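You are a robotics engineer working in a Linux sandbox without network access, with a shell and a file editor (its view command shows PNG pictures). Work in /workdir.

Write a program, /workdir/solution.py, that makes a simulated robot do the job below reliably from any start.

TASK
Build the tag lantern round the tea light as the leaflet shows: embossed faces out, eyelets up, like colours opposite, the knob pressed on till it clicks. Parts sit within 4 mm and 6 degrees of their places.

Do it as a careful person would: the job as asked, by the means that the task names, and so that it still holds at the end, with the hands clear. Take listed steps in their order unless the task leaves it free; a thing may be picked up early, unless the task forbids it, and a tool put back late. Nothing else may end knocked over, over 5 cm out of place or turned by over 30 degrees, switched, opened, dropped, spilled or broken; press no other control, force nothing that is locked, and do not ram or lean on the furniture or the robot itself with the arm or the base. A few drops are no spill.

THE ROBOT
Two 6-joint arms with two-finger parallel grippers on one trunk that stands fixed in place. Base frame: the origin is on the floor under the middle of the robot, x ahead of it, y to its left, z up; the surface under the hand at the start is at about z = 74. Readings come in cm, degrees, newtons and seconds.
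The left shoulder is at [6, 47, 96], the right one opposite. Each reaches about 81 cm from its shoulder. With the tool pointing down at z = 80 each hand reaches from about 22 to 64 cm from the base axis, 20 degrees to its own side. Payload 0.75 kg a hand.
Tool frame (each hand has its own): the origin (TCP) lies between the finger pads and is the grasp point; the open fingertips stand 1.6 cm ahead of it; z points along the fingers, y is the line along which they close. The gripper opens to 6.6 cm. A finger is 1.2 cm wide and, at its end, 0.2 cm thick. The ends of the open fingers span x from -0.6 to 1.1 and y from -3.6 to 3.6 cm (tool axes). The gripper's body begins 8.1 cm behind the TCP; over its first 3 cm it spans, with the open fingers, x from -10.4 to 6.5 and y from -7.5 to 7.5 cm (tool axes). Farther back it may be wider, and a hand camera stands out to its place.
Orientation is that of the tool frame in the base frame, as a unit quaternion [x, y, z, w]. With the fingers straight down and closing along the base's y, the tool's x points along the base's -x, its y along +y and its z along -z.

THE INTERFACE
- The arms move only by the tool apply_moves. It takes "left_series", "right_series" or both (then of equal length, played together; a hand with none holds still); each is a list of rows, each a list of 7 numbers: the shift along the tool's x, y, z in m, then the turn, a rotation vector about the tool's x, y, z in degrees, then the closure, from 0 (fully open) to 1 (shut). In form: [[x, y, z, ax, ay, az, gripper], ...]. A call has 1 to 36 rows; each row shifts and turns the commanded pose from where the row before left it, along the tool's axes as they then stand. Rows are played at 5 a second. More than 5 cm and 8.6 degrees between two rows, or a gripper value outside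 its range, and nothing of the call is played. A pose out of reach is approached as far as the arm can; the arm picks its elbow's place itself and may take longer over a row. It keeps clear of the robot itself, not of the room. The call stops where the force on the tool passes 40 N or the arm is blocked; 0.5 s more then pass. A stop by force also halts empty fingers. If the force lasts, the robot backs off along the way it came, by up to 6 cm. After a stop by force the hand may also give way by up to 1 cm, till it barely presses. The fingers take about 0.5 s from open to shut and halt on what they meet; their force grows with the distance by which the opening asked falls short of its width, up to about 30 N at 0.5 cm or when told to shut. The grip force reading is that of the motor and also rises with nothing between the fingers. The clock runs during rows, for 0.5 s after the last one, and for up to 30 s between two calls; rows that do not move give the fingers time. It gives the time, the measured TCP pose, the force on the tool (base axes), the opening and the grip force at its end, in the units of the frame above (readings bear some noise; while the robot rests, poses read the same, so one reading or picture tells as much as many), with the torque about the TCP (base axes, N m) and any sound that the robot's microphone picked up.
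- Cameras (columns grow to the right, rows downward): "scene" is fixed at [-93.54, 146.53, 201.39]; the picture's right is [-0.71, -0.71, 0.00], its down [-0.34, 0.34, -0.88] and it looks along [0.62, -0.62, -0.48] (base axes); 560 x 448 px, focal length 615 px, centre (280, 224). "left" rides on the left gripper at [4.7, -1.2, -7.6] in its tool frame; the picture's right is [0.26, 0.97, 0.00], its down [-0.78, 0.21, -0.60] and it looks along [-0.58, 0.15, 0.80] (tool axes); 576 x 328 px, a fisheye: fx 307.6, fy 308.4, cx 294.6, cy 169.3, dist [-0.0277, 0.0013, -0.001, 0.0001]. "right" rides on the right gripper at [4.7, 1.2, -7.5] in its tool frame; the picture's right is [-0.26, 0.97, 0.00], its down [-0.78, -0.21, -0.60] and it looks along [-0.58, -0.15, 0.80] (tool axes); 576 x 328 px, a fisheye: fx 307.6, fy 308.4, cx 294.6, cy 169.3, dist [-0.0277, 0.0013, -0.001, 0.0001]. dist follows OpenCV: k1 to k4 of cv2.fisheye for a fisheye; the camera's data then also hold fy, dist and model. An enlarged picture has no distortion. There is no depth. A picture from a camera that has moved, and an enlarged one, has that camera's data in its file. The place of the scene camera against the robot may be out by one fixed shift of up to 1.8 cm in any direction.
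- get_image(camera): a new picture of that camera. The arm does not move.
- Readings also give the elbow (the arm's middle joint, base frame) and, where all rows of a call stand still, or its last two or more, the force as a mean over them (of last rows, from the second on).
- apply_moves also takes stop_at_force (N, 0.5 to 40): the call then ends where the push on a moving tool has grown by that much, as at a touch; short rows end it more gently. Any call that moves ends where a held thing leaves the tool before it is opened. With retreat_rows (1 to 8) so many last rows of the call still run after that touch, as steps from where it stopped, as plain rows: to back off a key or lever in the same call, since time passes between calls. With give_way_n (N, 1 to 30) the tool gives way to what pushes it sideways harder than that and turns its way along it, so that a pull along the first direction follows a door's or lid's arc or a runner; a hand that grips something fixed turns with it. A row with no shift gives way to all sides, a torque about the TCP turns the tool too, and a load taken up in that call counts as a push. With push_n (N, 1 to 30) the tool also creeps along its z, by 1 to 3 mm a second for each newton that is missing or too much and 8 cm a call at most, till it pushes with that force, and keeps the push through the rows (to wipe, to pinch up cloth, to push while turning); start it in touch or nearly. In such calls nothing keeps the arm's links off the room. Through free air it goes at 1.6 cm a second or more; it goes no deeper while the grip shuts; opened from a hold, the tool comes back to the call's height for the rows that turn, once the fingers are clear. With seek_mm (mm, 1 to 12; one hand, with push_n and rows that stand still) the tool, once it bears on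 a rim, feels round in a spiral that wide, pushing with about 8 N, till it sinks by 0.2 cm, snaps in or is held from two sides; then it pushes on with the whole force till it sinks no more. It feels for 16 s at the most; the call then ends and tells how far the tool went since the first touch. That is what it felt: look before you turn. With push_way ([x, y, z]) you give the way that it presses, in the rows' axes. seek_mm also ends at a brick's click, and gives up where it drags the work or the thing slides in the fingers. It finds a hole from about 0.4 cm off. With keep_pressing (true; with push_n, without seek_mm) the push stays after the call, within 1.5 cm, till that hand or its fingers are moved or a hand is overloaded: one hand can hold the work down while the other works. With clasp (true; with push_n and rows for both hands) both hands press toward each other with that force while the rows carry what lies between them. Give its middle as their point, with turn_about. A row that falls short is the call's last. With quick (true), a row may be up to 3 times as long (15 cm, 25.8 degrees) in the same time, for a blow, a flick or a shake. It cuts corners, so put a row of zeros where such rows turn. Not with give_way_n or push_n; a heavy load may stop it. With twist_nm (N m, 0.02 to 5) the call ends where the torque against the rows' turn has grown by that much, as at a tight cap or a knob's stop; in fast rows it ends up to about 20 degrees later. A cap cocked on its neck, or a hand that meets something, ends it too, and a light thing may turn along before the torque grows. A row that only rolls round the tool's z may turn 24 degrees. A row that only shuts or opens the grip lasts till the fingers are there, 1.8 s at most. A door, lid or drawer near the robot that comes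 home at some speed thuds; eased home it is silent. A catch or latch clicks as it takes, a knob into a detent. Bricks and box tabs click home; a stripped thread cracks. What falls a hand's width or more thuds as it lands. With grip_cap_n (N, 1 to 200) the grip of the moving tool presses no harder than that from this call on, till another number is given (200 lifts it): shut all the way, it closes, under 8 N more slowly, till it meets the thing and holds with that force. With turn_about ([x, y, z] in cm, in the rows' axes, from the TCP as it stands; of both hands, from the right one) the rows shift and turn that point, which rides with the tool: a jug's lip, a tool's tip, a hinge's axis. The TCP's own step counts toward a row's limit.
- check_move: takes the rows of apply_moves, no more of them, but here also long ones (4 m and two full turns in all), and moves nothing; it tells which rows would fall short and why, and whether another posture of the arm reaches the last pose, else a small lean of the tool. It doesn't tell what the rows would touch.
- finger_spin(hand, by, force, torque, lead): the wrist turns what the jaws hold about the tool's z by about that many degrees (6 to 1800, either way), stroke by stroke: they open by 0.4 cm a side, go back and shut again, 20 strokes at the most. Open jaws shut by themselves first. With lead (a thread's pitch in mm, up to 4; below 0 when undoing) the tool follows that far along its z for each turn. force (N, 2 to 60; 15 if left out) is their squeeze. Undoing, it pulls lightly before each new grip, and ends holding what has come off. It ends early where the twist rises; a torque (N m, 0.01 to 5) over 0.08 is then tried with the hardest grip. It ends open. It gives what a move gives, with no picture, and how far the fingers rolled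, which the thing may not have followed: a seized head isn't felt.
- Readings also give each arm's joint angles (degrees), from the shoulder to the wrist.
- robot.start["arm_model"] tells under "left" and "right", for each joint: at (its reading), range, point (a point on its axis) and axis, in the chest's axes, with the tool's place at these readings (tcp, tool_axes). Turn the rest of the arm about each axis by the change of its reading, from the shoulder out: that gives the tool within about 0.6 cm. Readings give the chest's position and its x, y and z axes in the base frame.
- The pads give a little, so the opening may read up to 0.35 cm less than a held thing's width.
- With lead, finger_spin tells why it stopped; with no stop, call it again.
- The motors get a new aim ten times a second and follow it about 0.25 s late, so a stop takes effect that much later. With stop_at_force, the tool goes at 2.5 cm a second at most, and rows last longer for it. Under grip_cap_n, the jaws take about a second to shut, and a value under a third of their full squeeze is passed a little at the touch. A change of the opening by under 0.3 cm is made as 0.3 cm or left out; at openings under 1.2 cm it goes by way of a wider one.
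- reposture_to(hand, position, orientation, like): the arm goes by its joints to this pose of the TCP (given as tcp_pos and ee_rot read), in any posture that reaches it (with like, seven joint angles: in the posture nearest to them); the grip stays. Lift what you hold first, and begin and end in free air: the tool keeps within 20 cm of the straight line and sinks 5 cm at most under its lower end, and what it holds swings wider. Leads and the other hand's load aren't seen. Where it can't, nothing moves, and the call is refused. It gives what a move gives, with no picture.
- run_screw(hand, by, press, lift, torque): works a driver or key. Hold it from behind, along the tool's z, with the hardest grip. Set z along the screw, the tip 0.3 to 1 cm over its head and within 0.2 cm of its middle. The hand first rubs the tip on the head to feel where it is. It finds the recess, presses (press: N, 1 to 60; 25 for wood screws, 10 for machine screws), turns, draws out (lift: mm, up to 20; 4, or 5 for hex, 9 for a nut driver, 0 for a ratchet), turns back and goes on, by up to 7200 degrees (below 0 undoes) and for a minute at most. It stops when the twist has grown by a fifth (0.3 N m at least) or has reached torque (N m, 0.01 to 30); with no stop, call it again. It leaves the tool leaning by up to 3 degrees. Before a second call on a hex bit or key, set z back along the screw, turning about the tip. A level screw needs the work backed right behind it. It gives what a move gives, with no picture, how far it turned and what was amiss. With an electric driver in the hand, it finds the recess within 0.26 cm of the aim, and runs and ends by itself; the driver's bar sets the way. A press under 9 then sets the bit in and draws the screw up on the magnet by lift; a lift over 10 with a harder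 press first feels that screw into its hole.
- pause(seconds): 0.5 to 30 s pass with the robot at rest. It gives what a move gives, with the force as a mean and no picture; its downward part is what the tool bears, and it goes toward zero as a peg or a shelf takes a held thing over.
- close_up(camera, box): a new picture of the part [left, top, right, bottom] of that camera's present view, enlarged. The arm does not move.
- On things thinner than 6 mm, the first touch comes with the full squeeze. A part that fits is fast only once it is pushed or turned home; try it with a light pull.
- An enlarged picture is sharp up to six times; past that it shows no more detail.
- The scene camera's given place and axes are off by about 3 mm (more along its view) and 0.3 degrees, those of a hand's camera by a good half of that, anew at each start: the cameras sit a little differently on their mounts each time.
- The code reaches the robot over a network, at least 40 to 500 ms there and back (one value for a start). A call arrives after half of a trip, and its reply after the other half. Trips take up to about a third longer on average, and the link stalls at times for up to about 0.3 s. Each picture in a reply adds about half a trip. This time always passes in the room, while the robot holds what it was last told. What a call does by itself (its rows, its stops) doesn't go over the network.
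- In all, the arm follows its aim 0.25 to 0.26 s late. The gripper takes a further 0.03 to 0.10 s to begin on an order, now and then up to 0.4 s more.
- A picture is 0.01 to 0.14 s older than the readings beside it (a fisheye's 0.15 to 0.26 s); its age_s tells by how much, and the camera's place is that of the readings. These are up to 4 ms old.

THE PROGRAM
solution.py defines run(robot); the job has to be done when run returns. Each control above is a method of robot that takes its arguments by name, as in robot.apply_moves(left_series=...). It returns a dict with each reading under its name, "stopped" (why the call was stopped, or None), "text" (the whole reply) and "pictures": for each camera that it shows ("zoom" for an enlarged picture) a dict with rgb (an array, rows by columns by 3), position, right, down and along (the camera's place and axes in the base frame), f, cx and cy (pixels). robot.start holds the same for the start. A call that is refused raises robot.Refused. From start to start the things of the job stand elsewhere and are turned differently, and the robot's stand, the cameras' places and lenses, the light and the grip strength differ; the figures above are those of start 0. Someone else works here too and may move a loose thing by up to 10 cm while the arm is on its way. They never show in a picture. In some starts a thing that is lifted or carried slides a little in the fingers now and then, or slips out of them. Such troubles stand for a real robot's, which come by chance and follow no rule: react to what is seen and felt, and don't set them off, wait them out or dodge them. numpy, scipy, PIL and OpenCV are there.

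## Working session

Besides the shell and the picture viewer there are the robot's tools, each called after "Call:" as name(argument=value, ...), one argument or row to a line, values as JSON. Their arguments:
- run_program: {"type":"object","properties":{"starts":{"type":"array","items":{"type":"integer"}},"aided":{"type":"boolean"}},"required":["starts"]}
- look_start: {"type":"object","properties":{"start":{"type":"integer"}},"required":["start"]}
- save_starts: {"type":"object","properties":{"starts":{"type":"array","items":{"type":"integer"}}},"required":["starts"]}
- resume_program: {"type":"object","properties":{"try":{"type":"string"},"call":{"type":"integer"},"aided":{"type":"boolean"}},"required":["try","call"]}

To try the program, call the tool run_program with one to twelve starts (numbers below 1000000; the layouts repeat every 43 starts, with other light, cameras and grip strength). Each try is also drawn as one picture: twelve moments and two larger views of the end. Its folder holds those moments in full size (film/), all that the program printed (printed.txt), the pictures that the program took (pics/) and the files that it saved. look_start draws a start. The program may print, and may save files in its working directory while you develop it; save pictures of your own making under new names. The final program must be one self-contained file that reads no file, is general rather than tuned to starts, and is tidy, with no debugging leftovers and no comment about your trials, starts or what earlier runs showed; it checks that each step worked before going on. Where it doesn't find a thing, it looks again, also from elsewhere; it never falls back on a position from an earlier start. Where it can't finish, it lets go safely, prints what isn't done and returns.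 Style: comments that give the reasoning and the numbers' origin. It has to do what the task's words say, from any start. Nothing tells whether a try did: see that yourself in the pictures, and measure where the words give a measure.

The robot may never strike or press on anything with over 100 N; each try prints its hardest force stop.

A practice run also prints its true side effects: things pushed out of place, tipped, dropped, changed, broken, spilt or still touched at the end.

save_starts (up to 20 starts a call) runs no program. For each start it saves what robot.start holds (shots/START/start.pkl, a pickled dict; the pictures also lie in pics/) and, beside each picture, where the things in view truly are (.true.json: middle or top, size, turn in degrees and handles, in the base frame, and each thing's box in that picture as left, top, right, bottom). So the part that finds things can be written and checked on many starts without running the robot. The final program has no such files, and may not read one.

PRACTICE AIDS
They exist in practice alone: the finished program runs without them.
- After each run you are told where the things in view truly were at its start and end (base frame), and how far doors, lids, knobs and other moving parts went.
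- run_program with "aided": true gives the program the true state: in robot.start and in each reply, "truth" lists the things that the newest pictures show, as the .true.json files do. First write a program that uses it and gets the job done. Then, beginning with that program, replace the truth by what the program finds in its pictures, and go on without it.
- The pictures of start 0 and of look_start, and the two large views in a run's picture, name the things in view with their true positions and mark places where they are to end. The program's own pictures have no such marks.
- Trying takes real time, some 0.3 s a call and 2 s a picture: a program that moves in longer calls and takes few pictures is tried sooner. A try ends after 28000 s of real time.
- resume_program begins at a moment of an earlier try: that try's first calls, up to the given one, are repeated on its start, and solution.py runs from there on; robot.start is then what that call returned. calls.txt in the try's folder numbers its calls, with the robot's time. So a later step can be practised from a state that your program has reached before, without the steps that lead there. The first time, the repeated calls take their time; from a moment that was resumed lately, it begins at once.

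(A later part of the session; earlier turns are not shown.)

```bash
cd /workdir; python3 -c "
import json,pickle,numpy as np
for s in range(32):
    T={}
    th=[]
    for c in ['scene','right','left']:
        d=json.load(open(f'shots/{s}/pics/000_{c}.true.json'))
        for t in d['things']:
            k=(t['name'],tuple(t['centre']))
            T[k]=t
    st=pickle.load(open(f'shots/{s}/start.pkl','rb'))
    p=st['pictures']['scene']
    print('==',s,'cam',p['position'],p['f'],p['rgb'].shape,'L',st['left_tcp_pos'],'R',st['right_tcp_pos'])
    print('  ',' | '.join('%s %s y%d t%d'%(k[0].replace('lantern ','').replace('pierced ','').replace('grooved ','').replace('battery ',''),','.join('%g'%x for x in k[1]),t['yaw'],t['tilt']) for k,t in T.items()))
" | cut -c1-700
```

```text
== 0 cam [-93.54 146.53 201.39] 615.4 (448, 560, 3) L [37.98, 63.67, 94.6] R [32.96, -25.73, 106.76]
   foot 44.9,-7.2,75.1 y161 t0 | tea light 33.1,18.2,76.6 y-55 t0 | post 55.2,28.2,81.5 y-96 t0 | post 54.5,22.2,81.5 y-96 t0 | post 53.9,16.3,81.5 y-96 t0 | post 53.2,10.3,81.5 y-96 t0 | pink tag 49,-28,80.2 y-90 t90 | teal tag 49,-39,80.2 y-90 t90 | pink tag 55,-39,80.2 y-90 t90 | teal tag 55,-28,80.2 y-90 t90 | top frame 44.7,21.8,75.8 y118 t7 | copper roof 41,-21.5,77.4 y121 t2 | roof knob 52.1,-34.2,75.9 y-27 t0 | tag board 45,-33.5,75.5 y-90 t0 | inking leaflet 68,86,85.3 y-90 t0
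== 1 cam [  6.39  98.27 120.82] 615.4 (448, 560, 3) L [36.44, 66.48, 97.54] R [40.8, -28.49, 103.02]
   foot 50.5,1,75.1 y-37 t0 | tea light 51.9,12.1,76.3 y124 t19 | post 63.2,34.3,81.5 y-96 t0 | post 62.6,28.4,81.5 y-96 t0 | post 62,22.4,81.5 y-96 t0 | post 61.5,16.4,81.5 y-96 t0 | pink tag 54,-23,80.2 y-90 t90 | teal tag 54,-34,80.2 y-90 t90 | pink tag 60,-34,80.2 y-90 t90 | teal tag 60,-23,80.2 y-90 t90 | top frame 48.7,34.2,76.1 y45 t0 | copper roof 47.6,-16.9,77.5 y-84 t2 | roof knob 47.5,-43.1,75.1 y136 t0 | tag board 50,-28.5,75.5 y-90 t0
== 2 cam [  6.14  99.12 122.81] 615.4 (448, 560, 3) L [36.1, 66.96, 96.3] R [40.82, -31.55, 97.76]
   foot 51.3,2.6,75.1 y-148 t0 | tea light 39.8,12.5,76.3 y160 t21 | post 53.5,35.5,81.5 y-90 t0 | post 53.5,29.5,81.5 y-90 t0 | post 53.5,23.5,81.5 y-90 t0 | post 53.5,17.5,81.5 y-90 t0 | pink tag 48.7,-20.9,80.2 y-85 t90 | teal tag 49.7,-31.8,80.2 y-85 t90 | pink tag 55.7,-31.3,80.2 y-85 t90 | teal tag 54.7,-20.4,80.2 y-85 t90 | top frame 46.8,29.5,75.8 y-88 t7 | copper roof 34.1,-16.1,77.5 y-107 t2 | roof knob 44,-43.1,75.1 y13 t0 | tag board 45.2,-26.7,75.5 y-85 t0 | inking leaflet 68.1,91,85.3 y-90 t0
== 3 cam [-52.55 119.88 145.19] 615.4 (448, 560, 3) L [34.99, 4.85, 101.84] R [47.69, -35.59, 98.94]
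   foot 49.8,-6.7,75.1 y95 t0 | tea light 48.3,18.5,76.6 y117 t0 | post 54.1,34.1,81.5 y-76 t0 | post 55.5,28.3,81.5 y-76 t0 | post 56.9,22.5,81.5 y-76 t0 | post 58.3,16.6,81.5 y-76 t0 | pink tag 48.8,-22.1,80.2 y-88 t90 | teal tag 49.2,-33.1,80.2 y-88 t90 | pink tag 55.2,-32.9,80.2 y-88 t90 | teal tag 54.8,-21.9,80.2 y-88 t90 | top frame 38.5,35.4,75.4 y-70 t12 | copper roof 30.8,-33.3,77.2 y-139 t13 | roof knob 40.9,-31.8,75.9 y-100 t0 | tag board 45,-27.7,75.5 y-88 t0 | post board 48,23.4,75.1 y-76 t0
== 4 cam [ 17.95  78.67 104.29] 595.1 (448, 560, 3) L [33.71, 10.58, 100.92] R [35.04, -22.81, 105.57]
   foot 50,-4.3,75.1 y-173 t0 | tea light 34,12.8,76.3 y-173 t20 | post 56.6,34.2,81.5 y-95 t0 | post 56.2,28.2,81.5 y-95 t0 | post 55.7,22.2,81.5 y-95 t0 | post 55.2,16.2,81.5 y-95 t0 | pink tag 48.7,-21.8,80.2 y-95 t90 | teal tag 47.7,-32.8,80.2 y-95 t90 | pink tag 53.7,-33.3,80.2 y-95 t90 | teal tag 54.7,-22.3,80.2 y-95 t90 | top frame 48.5,31.7,76 y-24 t7 | copper roof 30.3,-19.5,77.1 y-179 t16 | roof knob 40,-29,75.9 y149 t0 | tag board 44.2,-26.9,75.5 y-95 t0 | post board 47.5,25.9,75.1 y-95 t0
== 5 cam [ -5.95  90.7  111.07] 615.4 (448, 560, 3) L [37.33, 64.94, 96.55] R [37.3, -33.07, 105.95]
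   foot 55.5,-6.5,75.1 y133 t0 | tea light 50.5,10,76.6 y-52 t0 | post 60.8,28.2,81.5 y-89 t0 | post 60.9,22.2,81.5 y-89 t0 | post 60.9,16.2,81.5 y-89 t0 | post 61,10.2,81.5 y-89 t0 | pink tag 54.3,-25.6,80.2 y-88 t90 | teal tag 54.7,-36.6,80.2 y-88 t90 | pink tag 60.7,-36.4,80.2 y-88 t90 | teal tag 60.3,-25.4,80.2 y-88 t90 | top frame 49.1,28.1,76 y152 t7 | copper roof 37,-41.5,77.3 y-67 t16 | roof knob 46.4,-35.5,75.9 y127 t0 | tag board 50.5,-31.3,75.5 y-88 t0 | inking leaflet 73.1,86,85.3 y-90 t0
== 6 cam [-23.05  44.47 111.47] 527.2 (448, 560, 3) L [28.74, 3.67, 108.15] R [37.77, -25.69, 103.29]
   foot 44.2,-3.4,75.1 y-58 t0 | tea light 39.1,11.1,76.6 y27 t0 | post 53.5,30.5,81.5 y-90 t0 | post 53.5,24.5,81.5 y-90 t0 | post 53.5,18.5,81.5 y-90 t0 | post 53.5,12.5,81.5 y-90 t0 | pink tag 47.4,-24.8,80.2 y-87 t90 | teal tag 47.9,-35.8,80.2 y-87 t90 | pink tag 53.9,-35.5,80.2 y-87 t90 | teal tag 53.4,-24.5,80.2 y-87 t90 | top frame 44.8,25.7,76 y-20 t7 | copper roof 37.2,-26.3,77.6 y-87 t0 | roof knob 51.8,-47.2,75.1 y-139 t0 | tag board 43.7,-30.5,75.5 y-87 t0 | post board 45,21.5,75.1 y-90 t0
== 7 cam [ 14.36   5.57 175.26] 525.9 (448, 560, 3) L [34.44, 7.71, 103.67] R [34.86, -22.98, 103.11]
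   foot 34.9,-2.2,75.1 y35 t0 | tea light 47.2,12.3,76.3 y-179 t19 | post 48.5,35.5,81.5 y-90 t0 | post 48.5,29.5,81.5 y-90 t0 | post 48.5,23.5,81.5 y-90 t0 | post 48.5,17.5,81.5 y-90 t0 | pink tag 42.7,-21.2,80.2 y-86 t90 | teal tag 43.4,-32.2,80.2 y-86 t90 | pink tag 49.4,-31.8,80.2 y-86 t90 | teal tag 48.7,-20.8,80.2 y-86 t90 | top frame 41.2,39.7,75.5 y94 t12 | copper roof 33.6,-16.3,77.5 y112 t2 | roof knob 35.1,-29.3,75.9 y141 t0 | tag board 39.1,-27,75.5 y-86 t0 | post board 40,26.5,75.1 y-90 t0 | leaflet 71.4,-2.6,87.3 y-76 t0
== 8 cam [ 22.16  81.78 104.57] 582.4 (448, 560, 3) L [33.78, 10.25, 100.4] R [38.89, -28.63, 106.37]
   foot 42.7,-2.7,75.1 y-85 t0 | tea light 57.3,16.8,76.6 y-106 t0 | post 53,32,81.5 y-90 t0 | post 52.9,26,81.5 y-90 t0 | post 52.9,20,81.5 y-90 t0 | post 52.8,14,81.5 y-90 t0 | pink tag 49.7,-22.6,80.2 y-90 t90 | teal tag 49.6,-33.6,80.2 y-90 t90 | pink tag 55.6,-33.6,80.2 y-90 t90 | teal tag 55.7,-22.6,80.2 y-90 t90 | top frame 40.8,32.3,76.1 y-109 t8 | copper roof 34.1,-16.4,77.4 y-83 t0 | roof knob 46.2,-32.1,75.9 y-11 t0 | post board 44.4,23.1,75.1 y-90 t0 | tag board 45.6,-28,75.5 y-90 t0
== 9 cam [  7.7   80.25 107.88] 582.1 (448, 560, 3) L [34.16, 8.94, 103.17] R [45.97, -35.83, 101.2]
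   foot 51.5,-1.2,75.1 y-68 t0 | tea light 59.3,32.2,76.3 y-37 t18 | post 53.5,35.5,81.5 y-90 t0 | post 53.5,29.5,81.5 y-90 t0 | post 53.5,23.5,81.5 y-90 t0 | post 53.5,17.5,81.5 y-90 t0 | pink tag 49,-23,80.2 y-90 t90 | teal tag 49,-34,80.2 y-90 t90 | pink tag 55,-34,80.2 y-90 t90 | teal tag 55,-23,80.2 y-90 t90 | top frame 43.4,38,75.8 y144 t12 | copper roof 35,-16.7,77.4 y-156 t2 | roof knob 43.6,-29.7,75.9 y143 t0 | tag board 45,-28.5,75.5 y-90 t0 | post board 45,26.5,75.1 y-90 t0
== 10 cam [ 25.77  87.68 105.57] 580.4 (448, 560, 3) L [35.15, 3.38, 100.78] R [44.35, -29.88, 100.52]
   foot 38.7,-4.3,75.1 y88 t0 | tea light 45.5,23.1,76.6 y59 t0 | post 56,34.8,81.5 y-86 t0 | post 56.4,28.8,81.5 y-86 t0 | post 56.8,22.8,81.5 y-86 t0 | post 57.2,16.9,81.5 y-86 t0 | pink tag 49,-23,80.2 y-90 t90 | teal tag 49,-34,80.2 y-90 t90 | pink tag 55,-34,80.2 y-90 t90 | teal tag 55,-23,80.2 y-90 t90 | top frame 42.4,37.7,75.6 y-155 t11 | copper roof 33.8,-32.2,77.5 y-159 t1 | roof knob 42,-48.1,75 y-8 t90 | tag board 45,-28.5,75.5 y-90 t0 | post board 48.1,25.3,75.1 y-86 t0 | leaflet 76.7,-5,87.3 y-92 t0
== 11 cam [ 46.8   81.14 117.33] 527.8 (448, 560, 3) L [28.64, 3.96, 106.19] R [42.38, -30.63, 101.78]
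   foot 51.2,-3.2,75.1 y-156 t0 | tea light 48.5,17.7,76.6 y-167 t0 | post 55.3,29.7,81.5 y-94 t0 | post 54.8,23.8,81.5 y-94 t0 | post 54.3,17.8,81.5 y-94 t0 | post 53.9,11.8,81.5 y-94 t0 | pink tag 48.4,-27.8,80.2 y-88 t90 | teal tag 48.8,-38.8,80.2 y-88 t90 | pink tag 54.8,-38.6,80.2 y-88 t90 | teal tag 54.4,-27.6,80.2 y-88 t90 | top frame 45.9,32,75.8 y-20 t7 | copper roof 35.4,-19.6,77.2 y76 t16 | roof knob 44.7,-42.3,75.9 y135 t0 | tag board 44.6,-33.5,75.5 y-88 t0 | post board 46.1,21.4,75.1 y-94 t0
== 12 cam [ 26.96  84.25 119.64] 521.9 (448, 560, 3) L [33.96, 9.86, 101.83] R [45.73, -35.56, 103.41]
   foot 43.4,-0.3,75.1 y150 t0 | tea light 54.1,40.7,76.3 y133 t19 | post 53.5,35.5,81.5 y-90 t0 | post 53.5,29.5,81.5 y-90 t0 | post 53.5,23.5,81.5 y-90 t0 | post 53.5,17.5,81.5 y-90 t0 | pink tag 48.3,-20.1,80.2 y-85 t90 | teal tag 49.1,-31.1,80.2 y-85 t90 | pink tag 55.1,-30.6,80.2 y-85 t90 | teal tag 54.2,-19.6,80.2 y-85 t90 | top frame 42.4,36.7,75.8 y17 t7 | copper roof 32,-22,77.4 y-107 t3 | roof knob 46.3,-35.7,75.9 y43 t0 | tag board 44.7,-25.9,75.5 y-85 t0 | post board 45,26.5,75.1 y-90 t0 | leaflet 75,5.5,87.3 y-101 t0
== 13 cam [ 41.44  78.28 116.45] 531.4 (448, 560, 3) L [34.71, 6.16, 97.9] R [36.01, -32.23, 103.21]
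   foot 51.8,-7.7,75.1 y50 t0 | tea light 30.7,28.4,76.4 y61 t28 | post 53,26.4,81.5 y-91 t0 | post 52.9,20.4,81.5 y-91 t0 | post 52.8,14.4,81.5 y-91 t0 | post 52.7,8.4,81.5 y-91 t0 | pink tag 48.4,-27.7,80.2 y-91 t90 | teal tag 48.3,-38.7,80.2 y-91 t90 | pink tag 54.3,-38.8,80.2 y-91 t90 | teal tag 54.4,-27.8,80.2 y-91 t90 | top frame 43.3,28,75.9 y51 t5 | copper roof 32.8,-32.6,77.5 y88 t3 | roof knob 40.2,-41.3,75.9 y143 t0 | post board 44.3,17.5,75.1 y-91 t0 | tag board 44.4,-33.2,75.5 y-91 t0
== 14 cam [-18.21  96.98 133.05] 615.4 (448, 560, 3) L [34.98, 4.79, 101.4] R [36.46, -20.47, 101.92]
   foot 44.6,0.4,75.1 y-73 t0 | tea light 33.8,32.7,76.4 y-16 t26 | post 56.2,34.4,81.5 y-93 t0 | post 55.9,28.5,81.5 y-93 t0 | post 55.5,22.5,81.5 y-93 t0 | post 55.2,16.5,81.5 y-93 t0 | pink tag 49.8,-23.2,80.2 y-93 t90 | teal tag 49.2,-34.2,80.2 y-93 t90 | pink tag 55.2,-34.5,80.2 y-93 t90 | teal tag 55.8,-23.5,80.2 y-93 t90 | top frame 44,34.4,76 y-17 t7 | copper roof 30.7,-34.2,77.1 y101 t15 | roof knob 41.7,-39.5,75.9 y121 t0 | tag board 45.5,-28.4,75.5 y-93 t0 | post board 47.2,25.9,75.1 y-93 t0
== 15 cam [ 27.34  83.08 110.54] 557.7 (448, 560, 3) L [33.72, 10.44, 101.66] R [41.8, -25.56, 100.2]
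   foot 42.8,-1.9,75.1 y110 t0 | tea light 47.7,21.7,76.6 y59 t0 | post 55.4,34.9,81.5 y-90 t0 | post 55.4,28.9,81.5 y-90 t0 | post 55.4,22.9,81.5 y-90 t0 | post 55.4,16.9,81.5 y-90 t0 | pink tag 49.2,-22.9,80.2 y-90 t90 | teal tag 49.2,-33.9,80.2 y-90 t90 | pink tag 55.2,-33.9,80.2 y-90 t90 | teal tag 55.2,-22.9,80.2 y-90 t90 | top frame 46.9,34,76 y142 t6 | copper roof 30.8,-25.9,77.1 y-52 t13 | roof knob 46.2,-35.1,75.9 y-63 t0 | tag board 45.2,-28.5,75.5 y-90 t0 | post board 46.9,25.9,75.1 y-90 t0
== 16 cam [  9.76  75.43 113.12] 553.4 (448, 560, 3) L [39.3, 13.89, 97.45] R [36.22, -20.84, 105.44]
   foot 53,-2.5,75.1 y78 t0 | tea light 53.7,12.2,76.3 y-167 t18 | post 58.5,35.5,81.5 y-90 t0 | post 58.5,29.5,81.5 y-90 t0 | post 58.5,23.5,81.5 y-90 t0 | post 58.5,17.5,81.5 y-90 t0 | pink tag 53.4,-21,80.2 y-86 t90 | teal tag 54.3,-32,80.2 y-86 t90 | pink tag 60.3,-31.6,80.2 y-86 t90 | teal tag 59.4,-20.6,80.2 y-86 t90 | top frame 47.1,34.2,76.1 y-143 t0 | copper roof 38.3,-26.3,77.5 y8 t3 | roof knob 51.3,-29.9,75.9 y-10 t0 | post board 50,26.5,75.1 y-90 t0 | tag board 49.9,-26.8,75.5 y-86 t0 | leaflet 78.6,1.3,87.3 y-94 t0
== 17 cam [-15.6   82.79 125.48] 507.0 (448, 560, 3) L [37.53, 64.57, 96.54] R [32.7, -26.15, 108.35]
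   foot 53.3,-3.3,75.1 y-138 t0 | tea light 34.7,16.4,76.6 y-161 t0 | post 57,28,81.5 y-94 t0 | post 56.6,22,81.5 y-94 t0 | post 56.1,16,81.5 y-94 t0 | post 55.7,10.1,81.5 y-94 t0 | pink tag 47.6,-27.5,80.2 y-89 t90 | teal tag 47.8,-38.5,80.2 y-89 t90 | pink tag 53.8,-38.3,80.2 y-89 t90 | teal tag 53.6,-27.3,80.2 y-89 t90 | top frame 41.8,31.9,75.8 y30 t12 | copper roof 36.8,-46.1,77.4 y138 t0 | roof knob 44.1,-36.1,75.9 y-70 t0 | tag board 43.7,-33,75.5 y-89 t0 | inking leaflet 68.1,86,85.3 y-90 t0
== 18 cam [ 21.36   5.82 177.02] 541.8 (448, 560, 3) L [34.44, 7.79, 99.78] R [41.04, -26.31, 100.57]
   foot 46.9,0.3,75.1 y99 t0 | tea light 58.5,35.3,76.3 y-61 t18 | post 57.4,30.1,81.5 y-103 t0 | post 56,24.2,81.5 y-103 t0 | post 54.6,18.4,81.5 y-103 t0 | post 53.2,12.6,81.5 y-103 t0 | pink tag 48.5,-22.2,80.2 y-82 t90 | teal tag 49.9,-33.1,80.2 y-82 t90 | pink tag 55.9,-32.3,80.2 y-82 t90 | teal tag 54.4,-21.4,80.2 y-82 t90 | top frame 41.1,28.4,75.8 y-35 t7 | copper roof 35.9,-41.8,77.4 y94 t0 | roof knob 42.3,-35.2,75.9 y56 t0 | tag board 45.3,-28.1,75.5 y-82 t0 | post board 47,23.3,75.1 y-103 t0
== 19 cam [ -5.66  93.58 120.81] 615.4 (448, 560, 3) L [35.89, 67.6, 103.65] R [31.17, -16.62, 104.16]
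   foot 48.5,-0.1,75.1 y7 t0 | tea light 45.2,25.5,76.6 y0 t0 | post 56.9,35,81.5 y-93 t0 | post 56.6,29,81.5 y-93 t0 | post 56.2,23,81.5 y-93 t0 | post 55.9,17,81.5 y-93 t0 | pink tag 49.5,-21.6,80.2 y-91 t90 | teal tag 49.3,-32.6,80.2 y-91 t90 | pink tag 55.3,-32.7,80.2 y-91 t90 | teal tag 55.5,-21.7,80.2 y-91 t90 | top frame 43.4,36.8,76.1 y-122 t0 | copper roof 30.9,-36.4,77.2 y127 t13 | roof knob 40.6,-29.4,75.9 y-114 t0 | tag board 45.4,-27,75.5 y-91 t0
== 20 cam [  4.09  96.03 122.44] 615.4 (448, 560, 3) L [37.75, 64.58, 104.4] R [33.49, -29.41, 99.17]
   foot 45.1,-3.3,75.1 y-25 t0 | tea light 53.5,10.2,76.6 y106 t0 | post 62.8,28.5,81.5 y-102 t0 | post 61.5,22.6,81.5 y-102 t0 | post 60.2,16.8,81.5 y-102 t0 | post 58.9,10.9,81.5 y-102 t0 | pink tag 54,-28,80.2 y-90 t90 | teal tag 54,-39,80.2 y-90 t90 | pink tag 60,-39,80.2 y-90 t90 | teal tag 60,-28,80.2 y-90 t90 | top frame 50.2,22.3,75.9 y-125 t6 | copper roof 35.3,-45.3,77.1 y97 t17 | roof knob 45.1,-37.4,75.9 y5 t0 | tag board 50,-33.5,75.5 y-90 t0
== 21 cam [ 16.97   0.82 180.03] 518.5 (448, 560, 3) L [28.69, 3.7, 104.65] R [46.18, -35.46, 99.38]
   foot 45.7,-6.9,75.1 y159 t0 | tea light 45.9,23.5,76.6 y-82 t0 | post 54.9,34.9,81.5 y-86 t0 | post 55.3,28.9,81.5 y-86 t0 | post 55.8,22.9,81.5 y-86 t0 | post 56.2,16.9,81.5 y-86 t0 | pink tag 49,-23,80.2 y-90 t90 | teal tag 49,-34,80.2 y-90 t90 | pink tag 55,-34,80.2 y-90 t90 | teal tag 55,-23,80.2 y-90 t90 | top frame 40.6,34.8,76.1 y-21 t0 | copper roof 31.5,-42.8,77.1 y80 t18 | roof knob 39.7,-30.8,75.9 y-98 t0 | tag board 45,-28.5,75.5 y-90 t0 | post board 47.1,25.3,75.1 y-86 t0
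== 22 cam [ 19.33  73.43 114.74] 554.0 (448, 560, 3) L [28.47, 4.9, 106.17] R [40.18, -31.19, 97.85]
   foot 52.9,-1.3,75.1 y-114 t0 | tea light 45.3,13.5,76.6 y-29 t0 | post 53.7,32.9,81.5 y-87 t0 | post 54,26.9,81.5 y-87 t0 | post 54.4,20.9,81.5 y-87 t0 | post 54.7,14.9,81.5 y-87 t0 | pink tag 48.3,-20.3,80.2 y-84 t90 | teal tag 49.5,-31.3,80.2 y-84 t90 | pink tag 55.5,-30.6,80.2 y-84 t90 | teal tag 54.3,-19.7,80.2 y-84 t90 | top frame 45.7,28.9,76 y-176 t9 | copper roof 32.9,-33.9,77.4 y179 t0 | roof knob 51.4,-37.8,75.9 y-142 t0 | tag board 44.9,-26.2,75.5 y-84 t0 | post board 45.7,23.4,75.1 y-87 t0
== 23 cam [ 14.61  77.97 127.43] 490.8 (448, 560, 3) L [27.9, 7.7, 106.87] R [40.2, -35.14, 101.47]
   foot 46.7,-1.9,75.1 y5 t0 | tea light 53.5,13.7,76.3 y42 t21 | post 52,33.1,81.5 y-102 t0 | post 50.7,27.2,81.5 y-102 t0 | post 49.5,21.4,81.5 y-102 t0 | post 48.2,15.5,81.5 y-102 t0 | pink tag 44,-23,80.2 y-90 t90 | teal tag 44,-34,80.2 y-90 t90 | pink tag 50,-34,80.2 y-90 t90 | teal tag 50,-23,80.2 y-90 t90 | top frame 38,38,76 y91 t16 | copper roof 30.8,-16.6,77.4 y-6 t2 | roof knob 44.7,-45.9,75.1 y115 t180 | tag board 40,-28.5,75.5 y-90 t0 | post board 41.8,26.1,75.1 y-102 t0
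== 24 cam [ -5.24  84.39 129.79] 559.5 (448, 560, 3) L [37.35, 64.98, 98.63] R [41.12, -29.76, 106.22]
   foot 53,-3.6,75.1 y-58 t0 | tea light 44.2,11.2,76.6 y-148 t0 | post 61,29.2,81.5 y-85 t0 | post 61.5,23.2,81.5 y-85 t0 | post 62,17.2,81.5 y-85 t0 | post 62.5,11.3,81.5 y-85 t0 | pink tag 51.9,-27.6,80.2 y-76 t90 | teal tag 54.6,-38.3,80.2 y-76 t90 | pink tag 60.4,-36.8,80.2 y-76 t90 | teal tag 57.8,-26.1,80.2 y-76 t90 | top frame 50.5,26.7,76.1 y-103 t0 | copper roof 37.3,-25.4,77.5 y131 t2 | roof knob 47.8,-37.8,75.9 y166 t0 | tag board 49.4,-33.9,75.5 y-76 t0 | inking leaflet 73.1,86,85.3 y-90 t0
== 25 cam [  5.58  66.58 118.97] 547.1 (448, 560, 3) L [28.3, 5.97, 106.66] R [34.05, -24.33, 108.2]
   foot 53.6,-2.4,75.1 y-80 t0 | tea light 33.5,21,76.4 y92 t24 | post 58,33.3,81.5 y-98 t0 | post 57.1,27.3,81.5 y-98 t0 | post 56.2,21.4,81.5 y-98 t0 | post 55.4,15.4,81.5 y-98 t0 | pink tag 49,-23,80.2 y-90 t90 | teal tag 49,-34,80.2 y-90 t90 | pink tag 55,-34,80.2 y-90 t90 | teal tag 55,-23,80.2 y-90 t90 | top frame 42.4,29.9,76 y-2 t8 | copper roof 33.2,-25.4,77.5 y-170 t3 | roof knob 51.7,-40.4,75.9 y-90 t0 | tag board 45,-28.5,75.5 y-90 t0 | post board 48.3,25.6,75.1 y-98 t0
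== 26 cam [ 22.48 -51.11 158.62] 447.6 (448, 560, 3) L [34.57, 7.14, 103.77] R [37.63, -28.08, 98.89]
   foot 57,-2,75.1 y-118 t0 | tea light 43.5,12.6,76.6 y82 t0 | post 58.9,32.6,81.5 y-97 t0 | post 58.1,26.6,81.5 y-97 t0 | post 57.4,20.7,81.5 y-97 t0 | post 56.7,14.7,81.5 y-97 t0 | pink tag 54,-21.7,80.2 y-87 t90 | teal tag 54.7,-32.7,80.2 y-87 t90 | pink tag 60.7,-32.3,80.2 y-87 t90 | teal tag 60,-21.3,80.2 y-87 t90 | top frame 49.4,32.1,76.1 y-143 t0 | copper roof 35.5,-21.9,77.1 y-132 t13 | roof knob 50.9,-40.2,75.9 y-55 t0 | tag board 50.3,-27.4,75.5 y-87 t0 | post board 49.3,24.7,75.1 y-97 t0
== 27 cam [ 48.57  80.86 123.73] 503.2 (448, 560, 3) L [34.39, 8.11, 102.2] R [33.63, -24.82, 106.74]
   foot 40.5,-0.3,75.1 y-148 t0 | tea light 36.8,15.9,76.6 y-101 t0 | post 53.4,34,81.5 y-86 t0 | post 53.8,28.1,81.5 y-86 t0 | post 54.3,22.1,81.5 y-86 t0 | post 54.8,16.1,81.5 y-86 t0 | pink tag 46.1,-22.7,80.2 y-89 t90 | teal tag 46.2,-33.7,80.2 y-89 t90 | pink tag 52.2,-33.7,80.2 y-89 t90 | teal tag 52.1,-22.7,80.2 y-89 t90 | top frame 42.3,34.7,75.8 y10 t7 | copper roof 31.9,-14,77.1 y-59 t13 | roof knob 47.9,-43.2,75.1 y-122 t0 | tag board 42.2,-28.3,75.5 y-89 t0 | post board 45.6,24.4,75.1 y-86 t0
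== 28 cam [  1.64 107.12 126.96] 615.4 (448, 560, 3) L [33.14, 12.25, 101.06] R [39.87, -25.5, 103.65]
   foot 48.1,2.7,75.1 y140 t0 | tea light 44.3,21.6,76.6 y-73 t0 | post 53.5,35.5,81.5 y-90 t0 | post 53.5,29.5,81.5 y-90 t0 | post 53.5,23.5,81.5 y-90 t0 | post 53.5,17.5,81.5 y-90 t0 | pink tag 46.1,-20.8,80.2 y-79 t90 | teal tag 48.2,-31.6,80.2 y-79 t90 | pink tag 54.1,-30.5,80.2 y-79 t90 | teal tag 52,-19.7,80.2 y-79 t90 | top frame 42.6,32.1,76.1 y59 t0 | copper roof 35.7,-14.6,77.4 y137 t16 | roof knob 49.9,-38.5,75.9 y-44 t0 | tag board 43.2,-26.9,75.5 y-79 t0 | post board 45,26.5,75.1 y-90 t0
== 29 cam [  8.75   4.34 189.9 ] 615.4 (448, 560, 3) L [39.97, 59.65, 103.41] R [39.43, -38.74, 100.69]
   foot 39.1,-8.3,75.1 y-149 t0 | tea light 44.4,2.9,76.6 y143 t0 | post 55,25.2,81.5 y-85 t0 | post 55.6,19.2,81.5 y-85 t0 | post 56.1,13.2,81.5 y-85 t0 | post 56.6,7.3,81.5 y-85 t0 | pink tag 47.4,-31.3,80.2 y-87 t90 | teal tag 48.1,-42.2,80.2 y-87 t90 | pink tag 54.1,-41.9,80.2 y-87 t90 | teal tag 53.4,-30.9,80.2 y-87 t90 | top frame 41.1,26.8,75.8 y16 t14 | copper roof 32.4,-26.5,77.5 y-178 t2 | roof knob 38.4,-52.9,75.1 y154 t0 | tag board 43.8,-37,75.5 y-87 t0 | inking leaflet 68.1,81,85.3 y-90 t0
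== 30 cam [ -1.38  65.89 115.74] 546.8 (448, 560, 3) L [34.71, 6.51, 102.5] R [42.97, -29.02, 99.13]
   foot 47.4,-0.1,75.1 y140 t0 | tea light 46.4,14.7,76.6 y146 t0 | post 56.6,35.4,81.5 y-91 t0 | post 56.4,29.4,81.5 y-91 t0 | post 56.3,23.4,81.5 y-91 t0 | post 56.1,17.4,81.5 y-91 t0 | pink tag 47.8,-20.3,80.2 y-86 t90 | teal tag 48.5,-31.3,80.2 y-86 t90 | pink tag 54.5,-30.9,80.2 y-86 t90 | teal tag 53.8,-19.9,80.2 y-86 t90 | top frame 42.4,28.6,76.1 y90 t10 | copper roof 30.3,-34.3,77.2 y47 t13 | roof knob 47.6,-43.4,75.1 y46 t125 | tag board 44.1,-26,75.5 y-86 t0 | post board 47.9,26.7,75.1 y-91 t0 | leaflet 75.4,-2.1,87.3 y-85 t0
== 31 cam [ -2.83  74.88 117.43] 615.4 (448, 560, 3) L [35.14, 3.4, 98.77] R [43.11, -34.15, 100.94]
   foot 42.6,-4.4,75.1 y-9 t0 | tea light 33.3,14.9,76.3 y133 t18 | post 56.3,32.2,81.5 y-107 t0 | post 54.6,26.5,81.5 y-107 t0 | post 52.8,20.8,81.5 y-107 t0 | post 51,15,81.5 y-107 t0 | pink tag 49,-23,80.2 y-90 t90 | teal tag 49,-34,80.2 y-90 t90 | pink tag 55,-34,80.2 y-90 t90 | teal tag 55,-23,80.2 y-90 t90 | top frame 43,38.2,76 y151 t16 | copper roof 31.2,-20.7,77.3 y32 t15 | roof knob 50.3,-40.1,75.9 y178 t0 | tag board 45,-28.5,75.5 y-90 t0 | post board 45.6,26.1,75.1 y-107 t0
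```

```bash
cd /workdir; cat > solution.py <<'EOF'
import numpy as np, cv2
def save(n,p): cv2.imwrite(n+'.png', p['rgb'][:,:,::-1])
def run(robot):
    B={'leaf':[80,85,260,260],'leafa':[85,95,185,180],'leafb':[140,85,240,190],'leafc':[130,160,260,260],'foot':[240,230,340,300],'tags':[280,150,430,260],'posts':[90,190,250,340],'frame':[160,300,260,380],'roof':[310,190,410,260]}
    for k,b in B.items():
        r=robot.close_up(camera='scene',box=b)
        p=r['pictures']['zoom']
        print(k,p['rgb'].shape,{a:v for a,v in p.items() if a!='rgb'},r['time_s'])
        save(k,p)
    print(r['text']); print(r.keys())
    r=robot.close_up(camera='right',box=[230,90,430,230]); p=r['pictures']['zoom']; print(p['rgb'].shape,{a:v for a,v in p.items() if a!='rgb'}); save('rtags',p)
    r=robot.close_up(camera='right',box=[0,0,576,328]); p=r['pictures']['zoom']; print(p['rgb'].shape,{a:v for a,v in p.items() if a!='rgb'}); save('rall',p)
    print([a for a in dir(robot) if not a.startswith('_')])
EOF
```

```text
(no output)
```

Call:
run_program(
  starts=[1],
  aided=true,
)

```text
start 1: the program crashed; ended at 1 s after 1 calls; force stops 0; side effects: none; picture: runs/004_start1/film.png
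truly, at the start (base frame, cm): lantern foot middle [50.5, 1.0, 75.1], turned -37.0 degrees; battery tea light middle [51.9, 12.1, 76.3], turned 124.0 degrees; grooved post middle [63.2, 34.3, 81.5], turned -96.0 degrees; grooved post middle [62.6, 28.4, 81.5], turned -96.0 degrees; grooved post middle [62.0, 22.4, 81.5], turned -96.0 degrees; grooved post middle [61.5, 16.4, 81.5], turned -96.0 degrees; pink pierced tag middle [54.0, -23.0, 80.2], turned -90.0 degrees; teal pierced tag middle [54.0, -34.0, 80.2], turned -90.0 degrees; pink pierced tag middle [60.0, -34.0, 80.2], turned -90.0 degrees; teal pierced tag middle [60.0, -23.0, 80.2], turned -90.0 degrees; lantern top frame middle [48.7, 34.2, 76.1], turned 45.0 degrees; copper roof middle [47.6, -16.9, 77.5], turned -84.0 degrees; roof knob middle [47.5, -43.1, 75.1], turned 136.0 degrees; lantern tag board middle [50.0, -28.5, 75.5], turned -90.0 degrees
truly, at the end (base frame, cm): lantern foot middle [50.5, 1.0, 75.1], turned -37.0 degrees; battery tea light middle [51.9, 12.1, 76.3], turned 124.0 degrees; grooved post middle [63.2, 34.3, 81.5], turned -96.0 degrees; grooved post middle [62.6, 28.4, 81.5], turned -96.0 degrees; grooved post middle [62.0, 22.4, 81.5], turned -96.0 degrees; grooved post middle [61.5, 16.4, 81.5], turned -96.0 degrees; pink pierced tag middle [54.0, -23.0, 80.2], turned -90.0 degrees; teal pierced tag middle [54.0, -34.0, 80.2], turned -90.0 degrees; pink pierced tag middle [60.0, -34.0, 80.2], turned -90.0 degrees; teal pierced tag middle [60.0, -23.0, 80.2], turned -90.0 degrees; lantern top frame middle [48.7, 34.2, 76.1], turned 45.0 degrees; copper roof middle [47.6, -16.9, 77.5], turned -84.0 degrees; roof knob middle [47.5, -43.1, 75.1], turned 136.0 degrees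; lantern tag board middle [50.0, -28.5, 75.5], turned -90.0 degrees
Traceback (most recent call last):
  File "solution.py", line 8, in run
    print(k,p['rgb'].shape,{a:v for a,v in p.items() if a!='rgb'},r['time_s'])
                                                                  ~^^^^^^^^^^
KeyError: 'time_s'
```

```bash
cd /workdir; sed -i "s/,r\['time_s'\])/)/" solution.py; ls -R runs/004_start1 | head -30
```

```text
runs/004_start1:
calls.txt
film
film.png
pics
printed.txt
solution.py

runs/004_start1/film:
00_0s.png
01_0s.png
02_0s.png
03_0s.png
04_0s.png
05_0s.png
06_1s.png
07_1s.png
08_1s.png
09_1s.png
10_1s.png
11_1s.png

runs/004_start1/pics:
000_left.json
000_left.png
000_right.json
000_right.png
000_scene.json
000_scene.png
001_zoom.json
```

Call:
run_program(
  starts=[1],
  aided=true,
)

```text
start 1: the program ran to its end; ended at 6 s after 11 calls; force stops 0; side effects: none; picture: runs/005_start1/film.png
truly, at the start (base frame, cm): lantern foot middle [50.5, 1.0, 75.1], turned -37.0 degrees; battery tea light middle [51.9, 12.1, 76.3], turned 124.0 degrees; grooved post middle [63.2, 34.3, 81.5], turned -96.0 degrees; grooved post middle [62.6, 28.4, 81.5], turned -96.0 degrees; grooved post middle [62.0, 22.4, 81.5], turned -96.0 degrees; grooved post middle [61.5, 16.4, 81.5], turned -96.0 degrees; pink pierced tag middle [54.0, -23.0, 80.2], turned -90.0 degrees; teal pierced tag middle [54.0, -34.0, 80.2], turned -90.0 degrees; pink pierced tag middle [60.0, -34.0, 80.2], turned -90.0 degrees; teal pierced tag middle [60.0, -23.0, 80.2], turned -90.0 degrees; lantern top frame middle [48.7, 34.2, 76.1], turned 45.0 degrees; copper roof middle [47.6, -16.9, 77.5], turned -84.0 degrees; roof knob middle [47.5, -43.1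, 75.1], turned 136.0 degrees; lantern tag board middle [50.0, -28.5, 75.5], turned -90.0 degrees
truly, at the end (base frame, cm): lantern foot middle [50.5, 1.0, 75.1], turned -37.0 degrees; battery tea light middle [51.9, 12.1, 76.3], turned 124.0 degrees; grooved post middle [63.2, 34.3, 81.5], turned -96.0 degrees; grooved post middle [62.6, 28.4, 81.5], turned -96.0 degrees; grooved post middle [62.0, 22.4, 81.5], turned -96.0 degrees; grooved post middle [61.5, 16.4, 81.5], turned -96.0 degrees; pink pierced tag middle [54.0, -23.0, 80.2], turned -90.0 degrees; teal pierced tag middle [54.0, -34.0, 80.2], turned -90.0 degrees; pink pierced tag middle [60.0, -34.0, 80.2], turned -90.0 degrees; teal pierced tag middle [60.0, -23.0, 80.2], turned -90.0 degrees; lantern top frame middle [48.7, 34.2, 76.1], turned 45.0 degrees; copper roof middle [47.6, -16.9, 77.5], turned -84.0 degrees; roof knob middle [47.5, -43.1, 75.1], turned 136.0 degrees; lantern tag board middle [50.0, -28.5, 75.5], turned -90.0 degrees
f': 3243.7, 'cx': 1044.2, 'cy': 679.9, 'age_s': 0.044}
leafb (448, 560, 3) {'position': array([  6.39,  98.27, 120.82]), 'right': array([-0.8994, -0.4372,  0.    ]), 'down': array([-0.1442,  0.2966, -0.9441]), 'along': array([ 0.4128, -0.8491, -0.3298]), 'f': 2625.9, 'cx': 664.0, 'cy': 593.1, 'age_s': 0.054}
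leafc (448, 560, 3) {'position': array([  6.39,  98.27, 120.82]), 'right': array([-0.8994, -0.4372,  0.    ]), 'down': array([-0.1442,  0.2966, -0.9441]), 'along': array([ 0.4128, -0.8491, -0.3298]), 'f': 2651.1, 'cx': 646.2, 'cy': 284.3, 'age_s': 0.061}
foot (448, 560, 3) {'position': array([  6.39,  98.27, 120.82]), 'right': array([-0.8994, -0.4372,  0.    ]), 'down': array([-0.1442,  0.2966, -0.9441]), 'along': array([ 0.4128, -0.8491, -0.3298]), 'f': 3446.4, 'cx': 224.0, 'cy': -5.6, 'age_s': 0.087}
tags (448, 560, 3) {'position': array([  6.39,  98.27, 120.82]), 'right': array([-0.8994, -0.4372,  0.    ]), 'down': array([-0.1442,  0.2966, -0.9441]), 'along': array([ 0.4128, -0.8491, -0.3298]), 'f': 2297.6, 'cx': 0.0, 'cy': 294.9, 'age_s': 0.084}
posts (448, 560, 3) {'position': array([  6.39,  98.27, 120.82]), 'right': array([-0.8994, -0.4372,  0.    ]), 'down': array([-0.1442,  0.2966, -0.9441]), 'along': array([ 0.4128, -0.8491, -0.3298]), 'f': 1838.1, 'cx': 608.5, 'cy': 101.5, 'age_s': 0.091}
frame (448, 560, 3) {'position': array([  6.39,  98.27, 120.82]), 'right': array([-0.8994, -0.4372,  0.    ]), 'down': array([-0.1442,  0.2966, -0.9441]), 'along': array([ 0.4128, -0.8491, -0.3298]), 'f': 3446.4, 'cx': 672.0, 'cy': -425.6, 'age_s': 0.041}
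roof (448, 560, 3) {'position': array([  6.39,  98.27, 120.82]), 'right': array([-0.8994, -0.4372,  0.    ]), 'down': array([-0.1442,  0.2966, -0.9441]), 'along': array([ 0.4128, -0.8491, -0.3298]), 'f': 3446.4, 'cx': -168.0, 'cy': 218.4, 'age_s': 0.048}
5.60 times; it has an f, cx and cy of its own
dict_keys(['stopped', 'text', '5.60 times; it has an f, cx and cy of its own', 'truth', 'pictures'])
(576, 576, 3) {'position': array([ 36.19, -27.2 , 110.7 ]), 'right': array([ 0.254 ,  0.9672, -0.0118]), 'down': array([ 0.7853, -0.199 ,  0.5863]), 'along': array([ 0.5648, -0.1581, -0.81  ]), 'f': 816.0, 'cx': 178.4, 'cy': 316.1, 'age_s': 0.224}
(576, 576, 3) {'position': array([ 36.19, -27.2 , 110.7 ]), 'right': array([ 0.254 ,  0.9672, -0.0118]), 'down': array([ 0.7853, -0.199 ,  0.5863]), 'along': array([ 0.5648, -0.1581, -0.81  ]), 'f': 134.3, 'cx': 287.8, 'cy': 287.8, 'age_s': 0.197}
['Refused', 'start']
```

```bash
cd /workdir; ls runs/005_start1; cat > mont.py <<'EOF'
import sys, cv2, numpy as np
# usage: mont.py out cols scale files...
out, cols, sc = sys.argv[1], int(sys.argv[2]), float(sys.argv[3])
ims=[cv2.imread(f) for f in sys.argv[4:]]
ims=[cv2.resize(i,None,fx=sc,fy=sc,interpolation=cv2.INTER_AREA if sc<1 else cv2.INTER_CUBIC) for i in ims]
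h=max(i.shape[0] for i in ims); w=max(i.shape[1] for i in ims)
rows=(len(ims)+cols-1)//cols
M=np.zeros((rows*h,cols*w,3),np.uint8)
for k,i in enumerate(ims):
    r,c=divmod(k,cols); M[r*h:r*h+i.shape[0],c*w:c*w+i.shape[1]]=i
    cv2.putText(M,sys.argv[4+k].split('/')[-1][:-4],(c*w+3,r*h+12),0,0.4,(0,255,255),1)
cv2.imwrite(out,M)
EOF
cd runs/005_start1; python3 ../../mont.py /tmp/a.png 2 1.2 leaf.png leafa.png leafb.png leafc.png;  python3 ../../mont.py /tmp/b.png 3 1 foot.png tags.png posts.png frame.png roof.png rtags.png
```

```text
calls.txt
film
film.png
foot.png
frame.png
leaf.png
leafa.png
leafb.png
leafc.png
pics
posts.png
printed.txt
rall.png
roof.png
rtags.png
solution.py
tags.png
```

View /tmp/a.png

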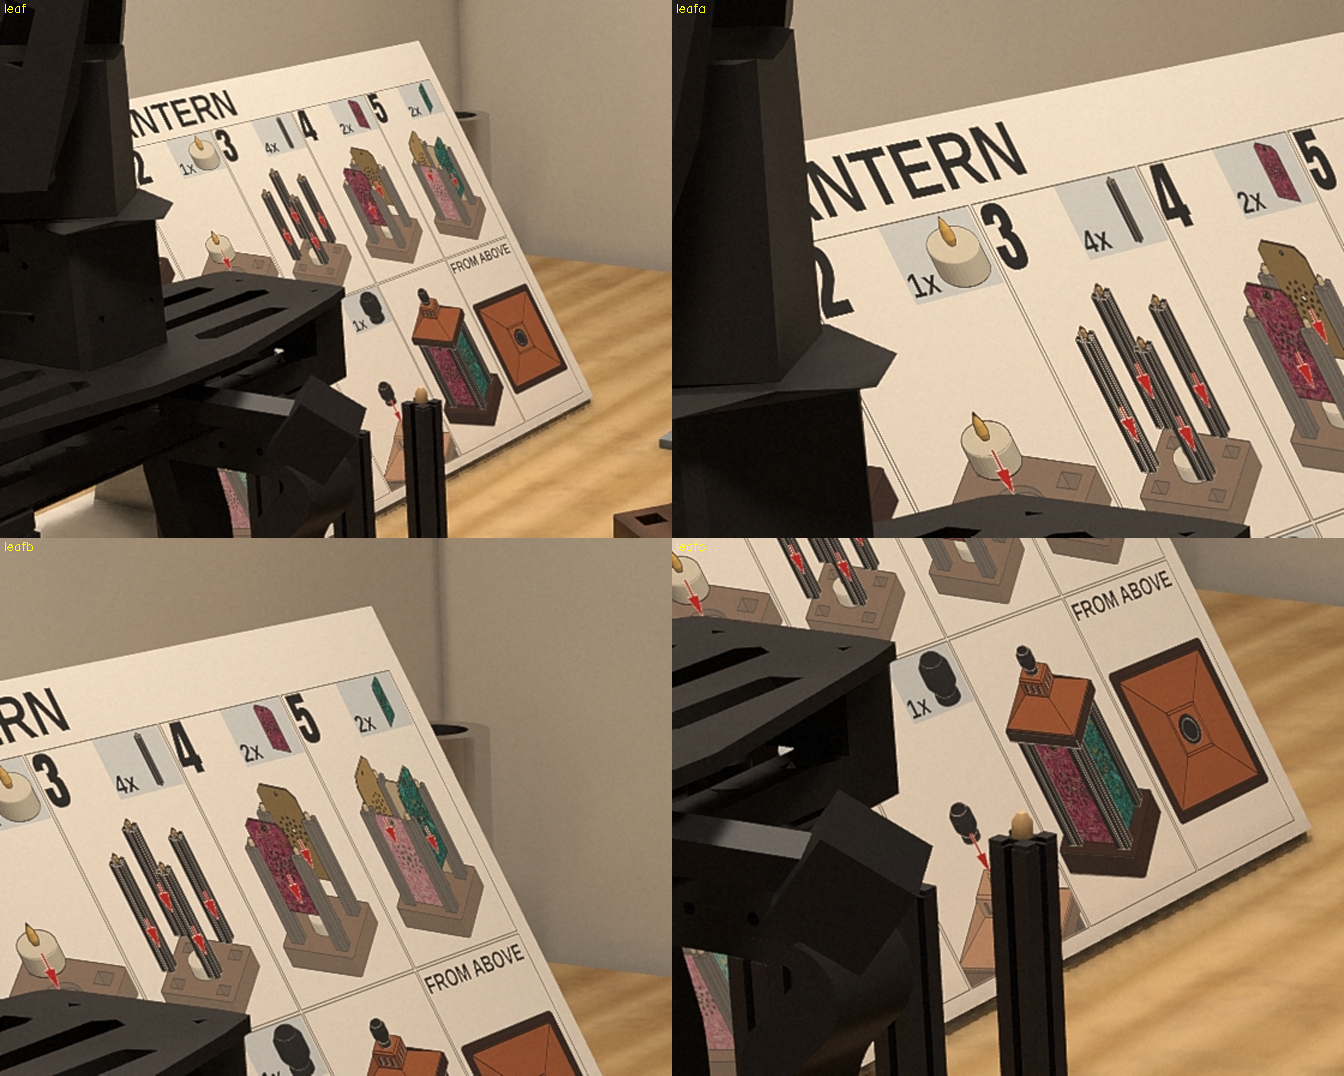

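View /tmp/b.png

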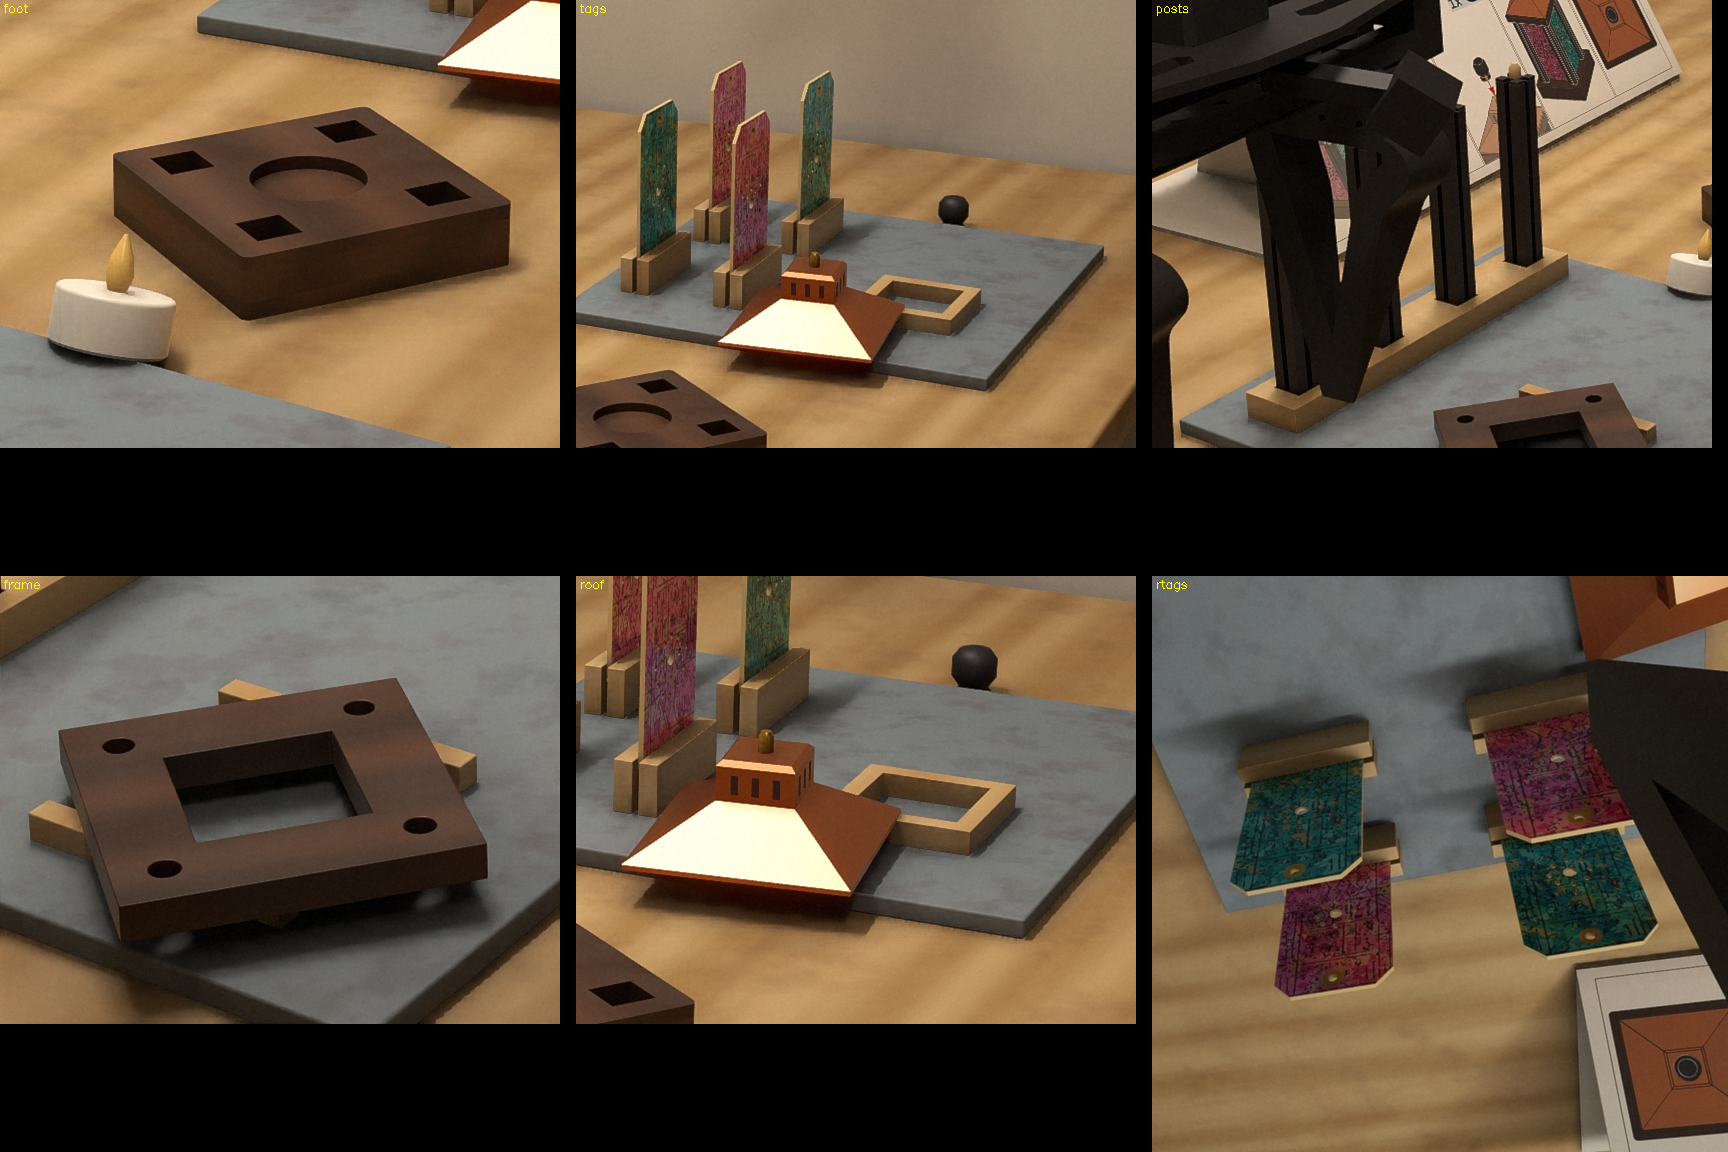

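```bash
cd /workdir; python3 - <<'EOF'
import pickle,cv2,numpy as np
ims=[]
for s in [3,4,6,7,8,10,11,13,16,18,23,26]:
    st=pickle.load(open(f'shots/{s}/start.pkl','rb'))
    im=st['pictures']['scene']['rgb'][:,:,::-1].copy(); cv2.putText(im,str(s),(5,20),0,0.7,(0,255,255),2); ims.append(cv2.resize(im,None,fx=.8,fy=.8,interpolation=cv2.INTER_AREA))
cv2.imwrite('/tmp/a.png',np.vstack([np.hstack(ims[i:i+4]) for i in range(0,12,4)]))
EOF
```

```text
(no output)
```

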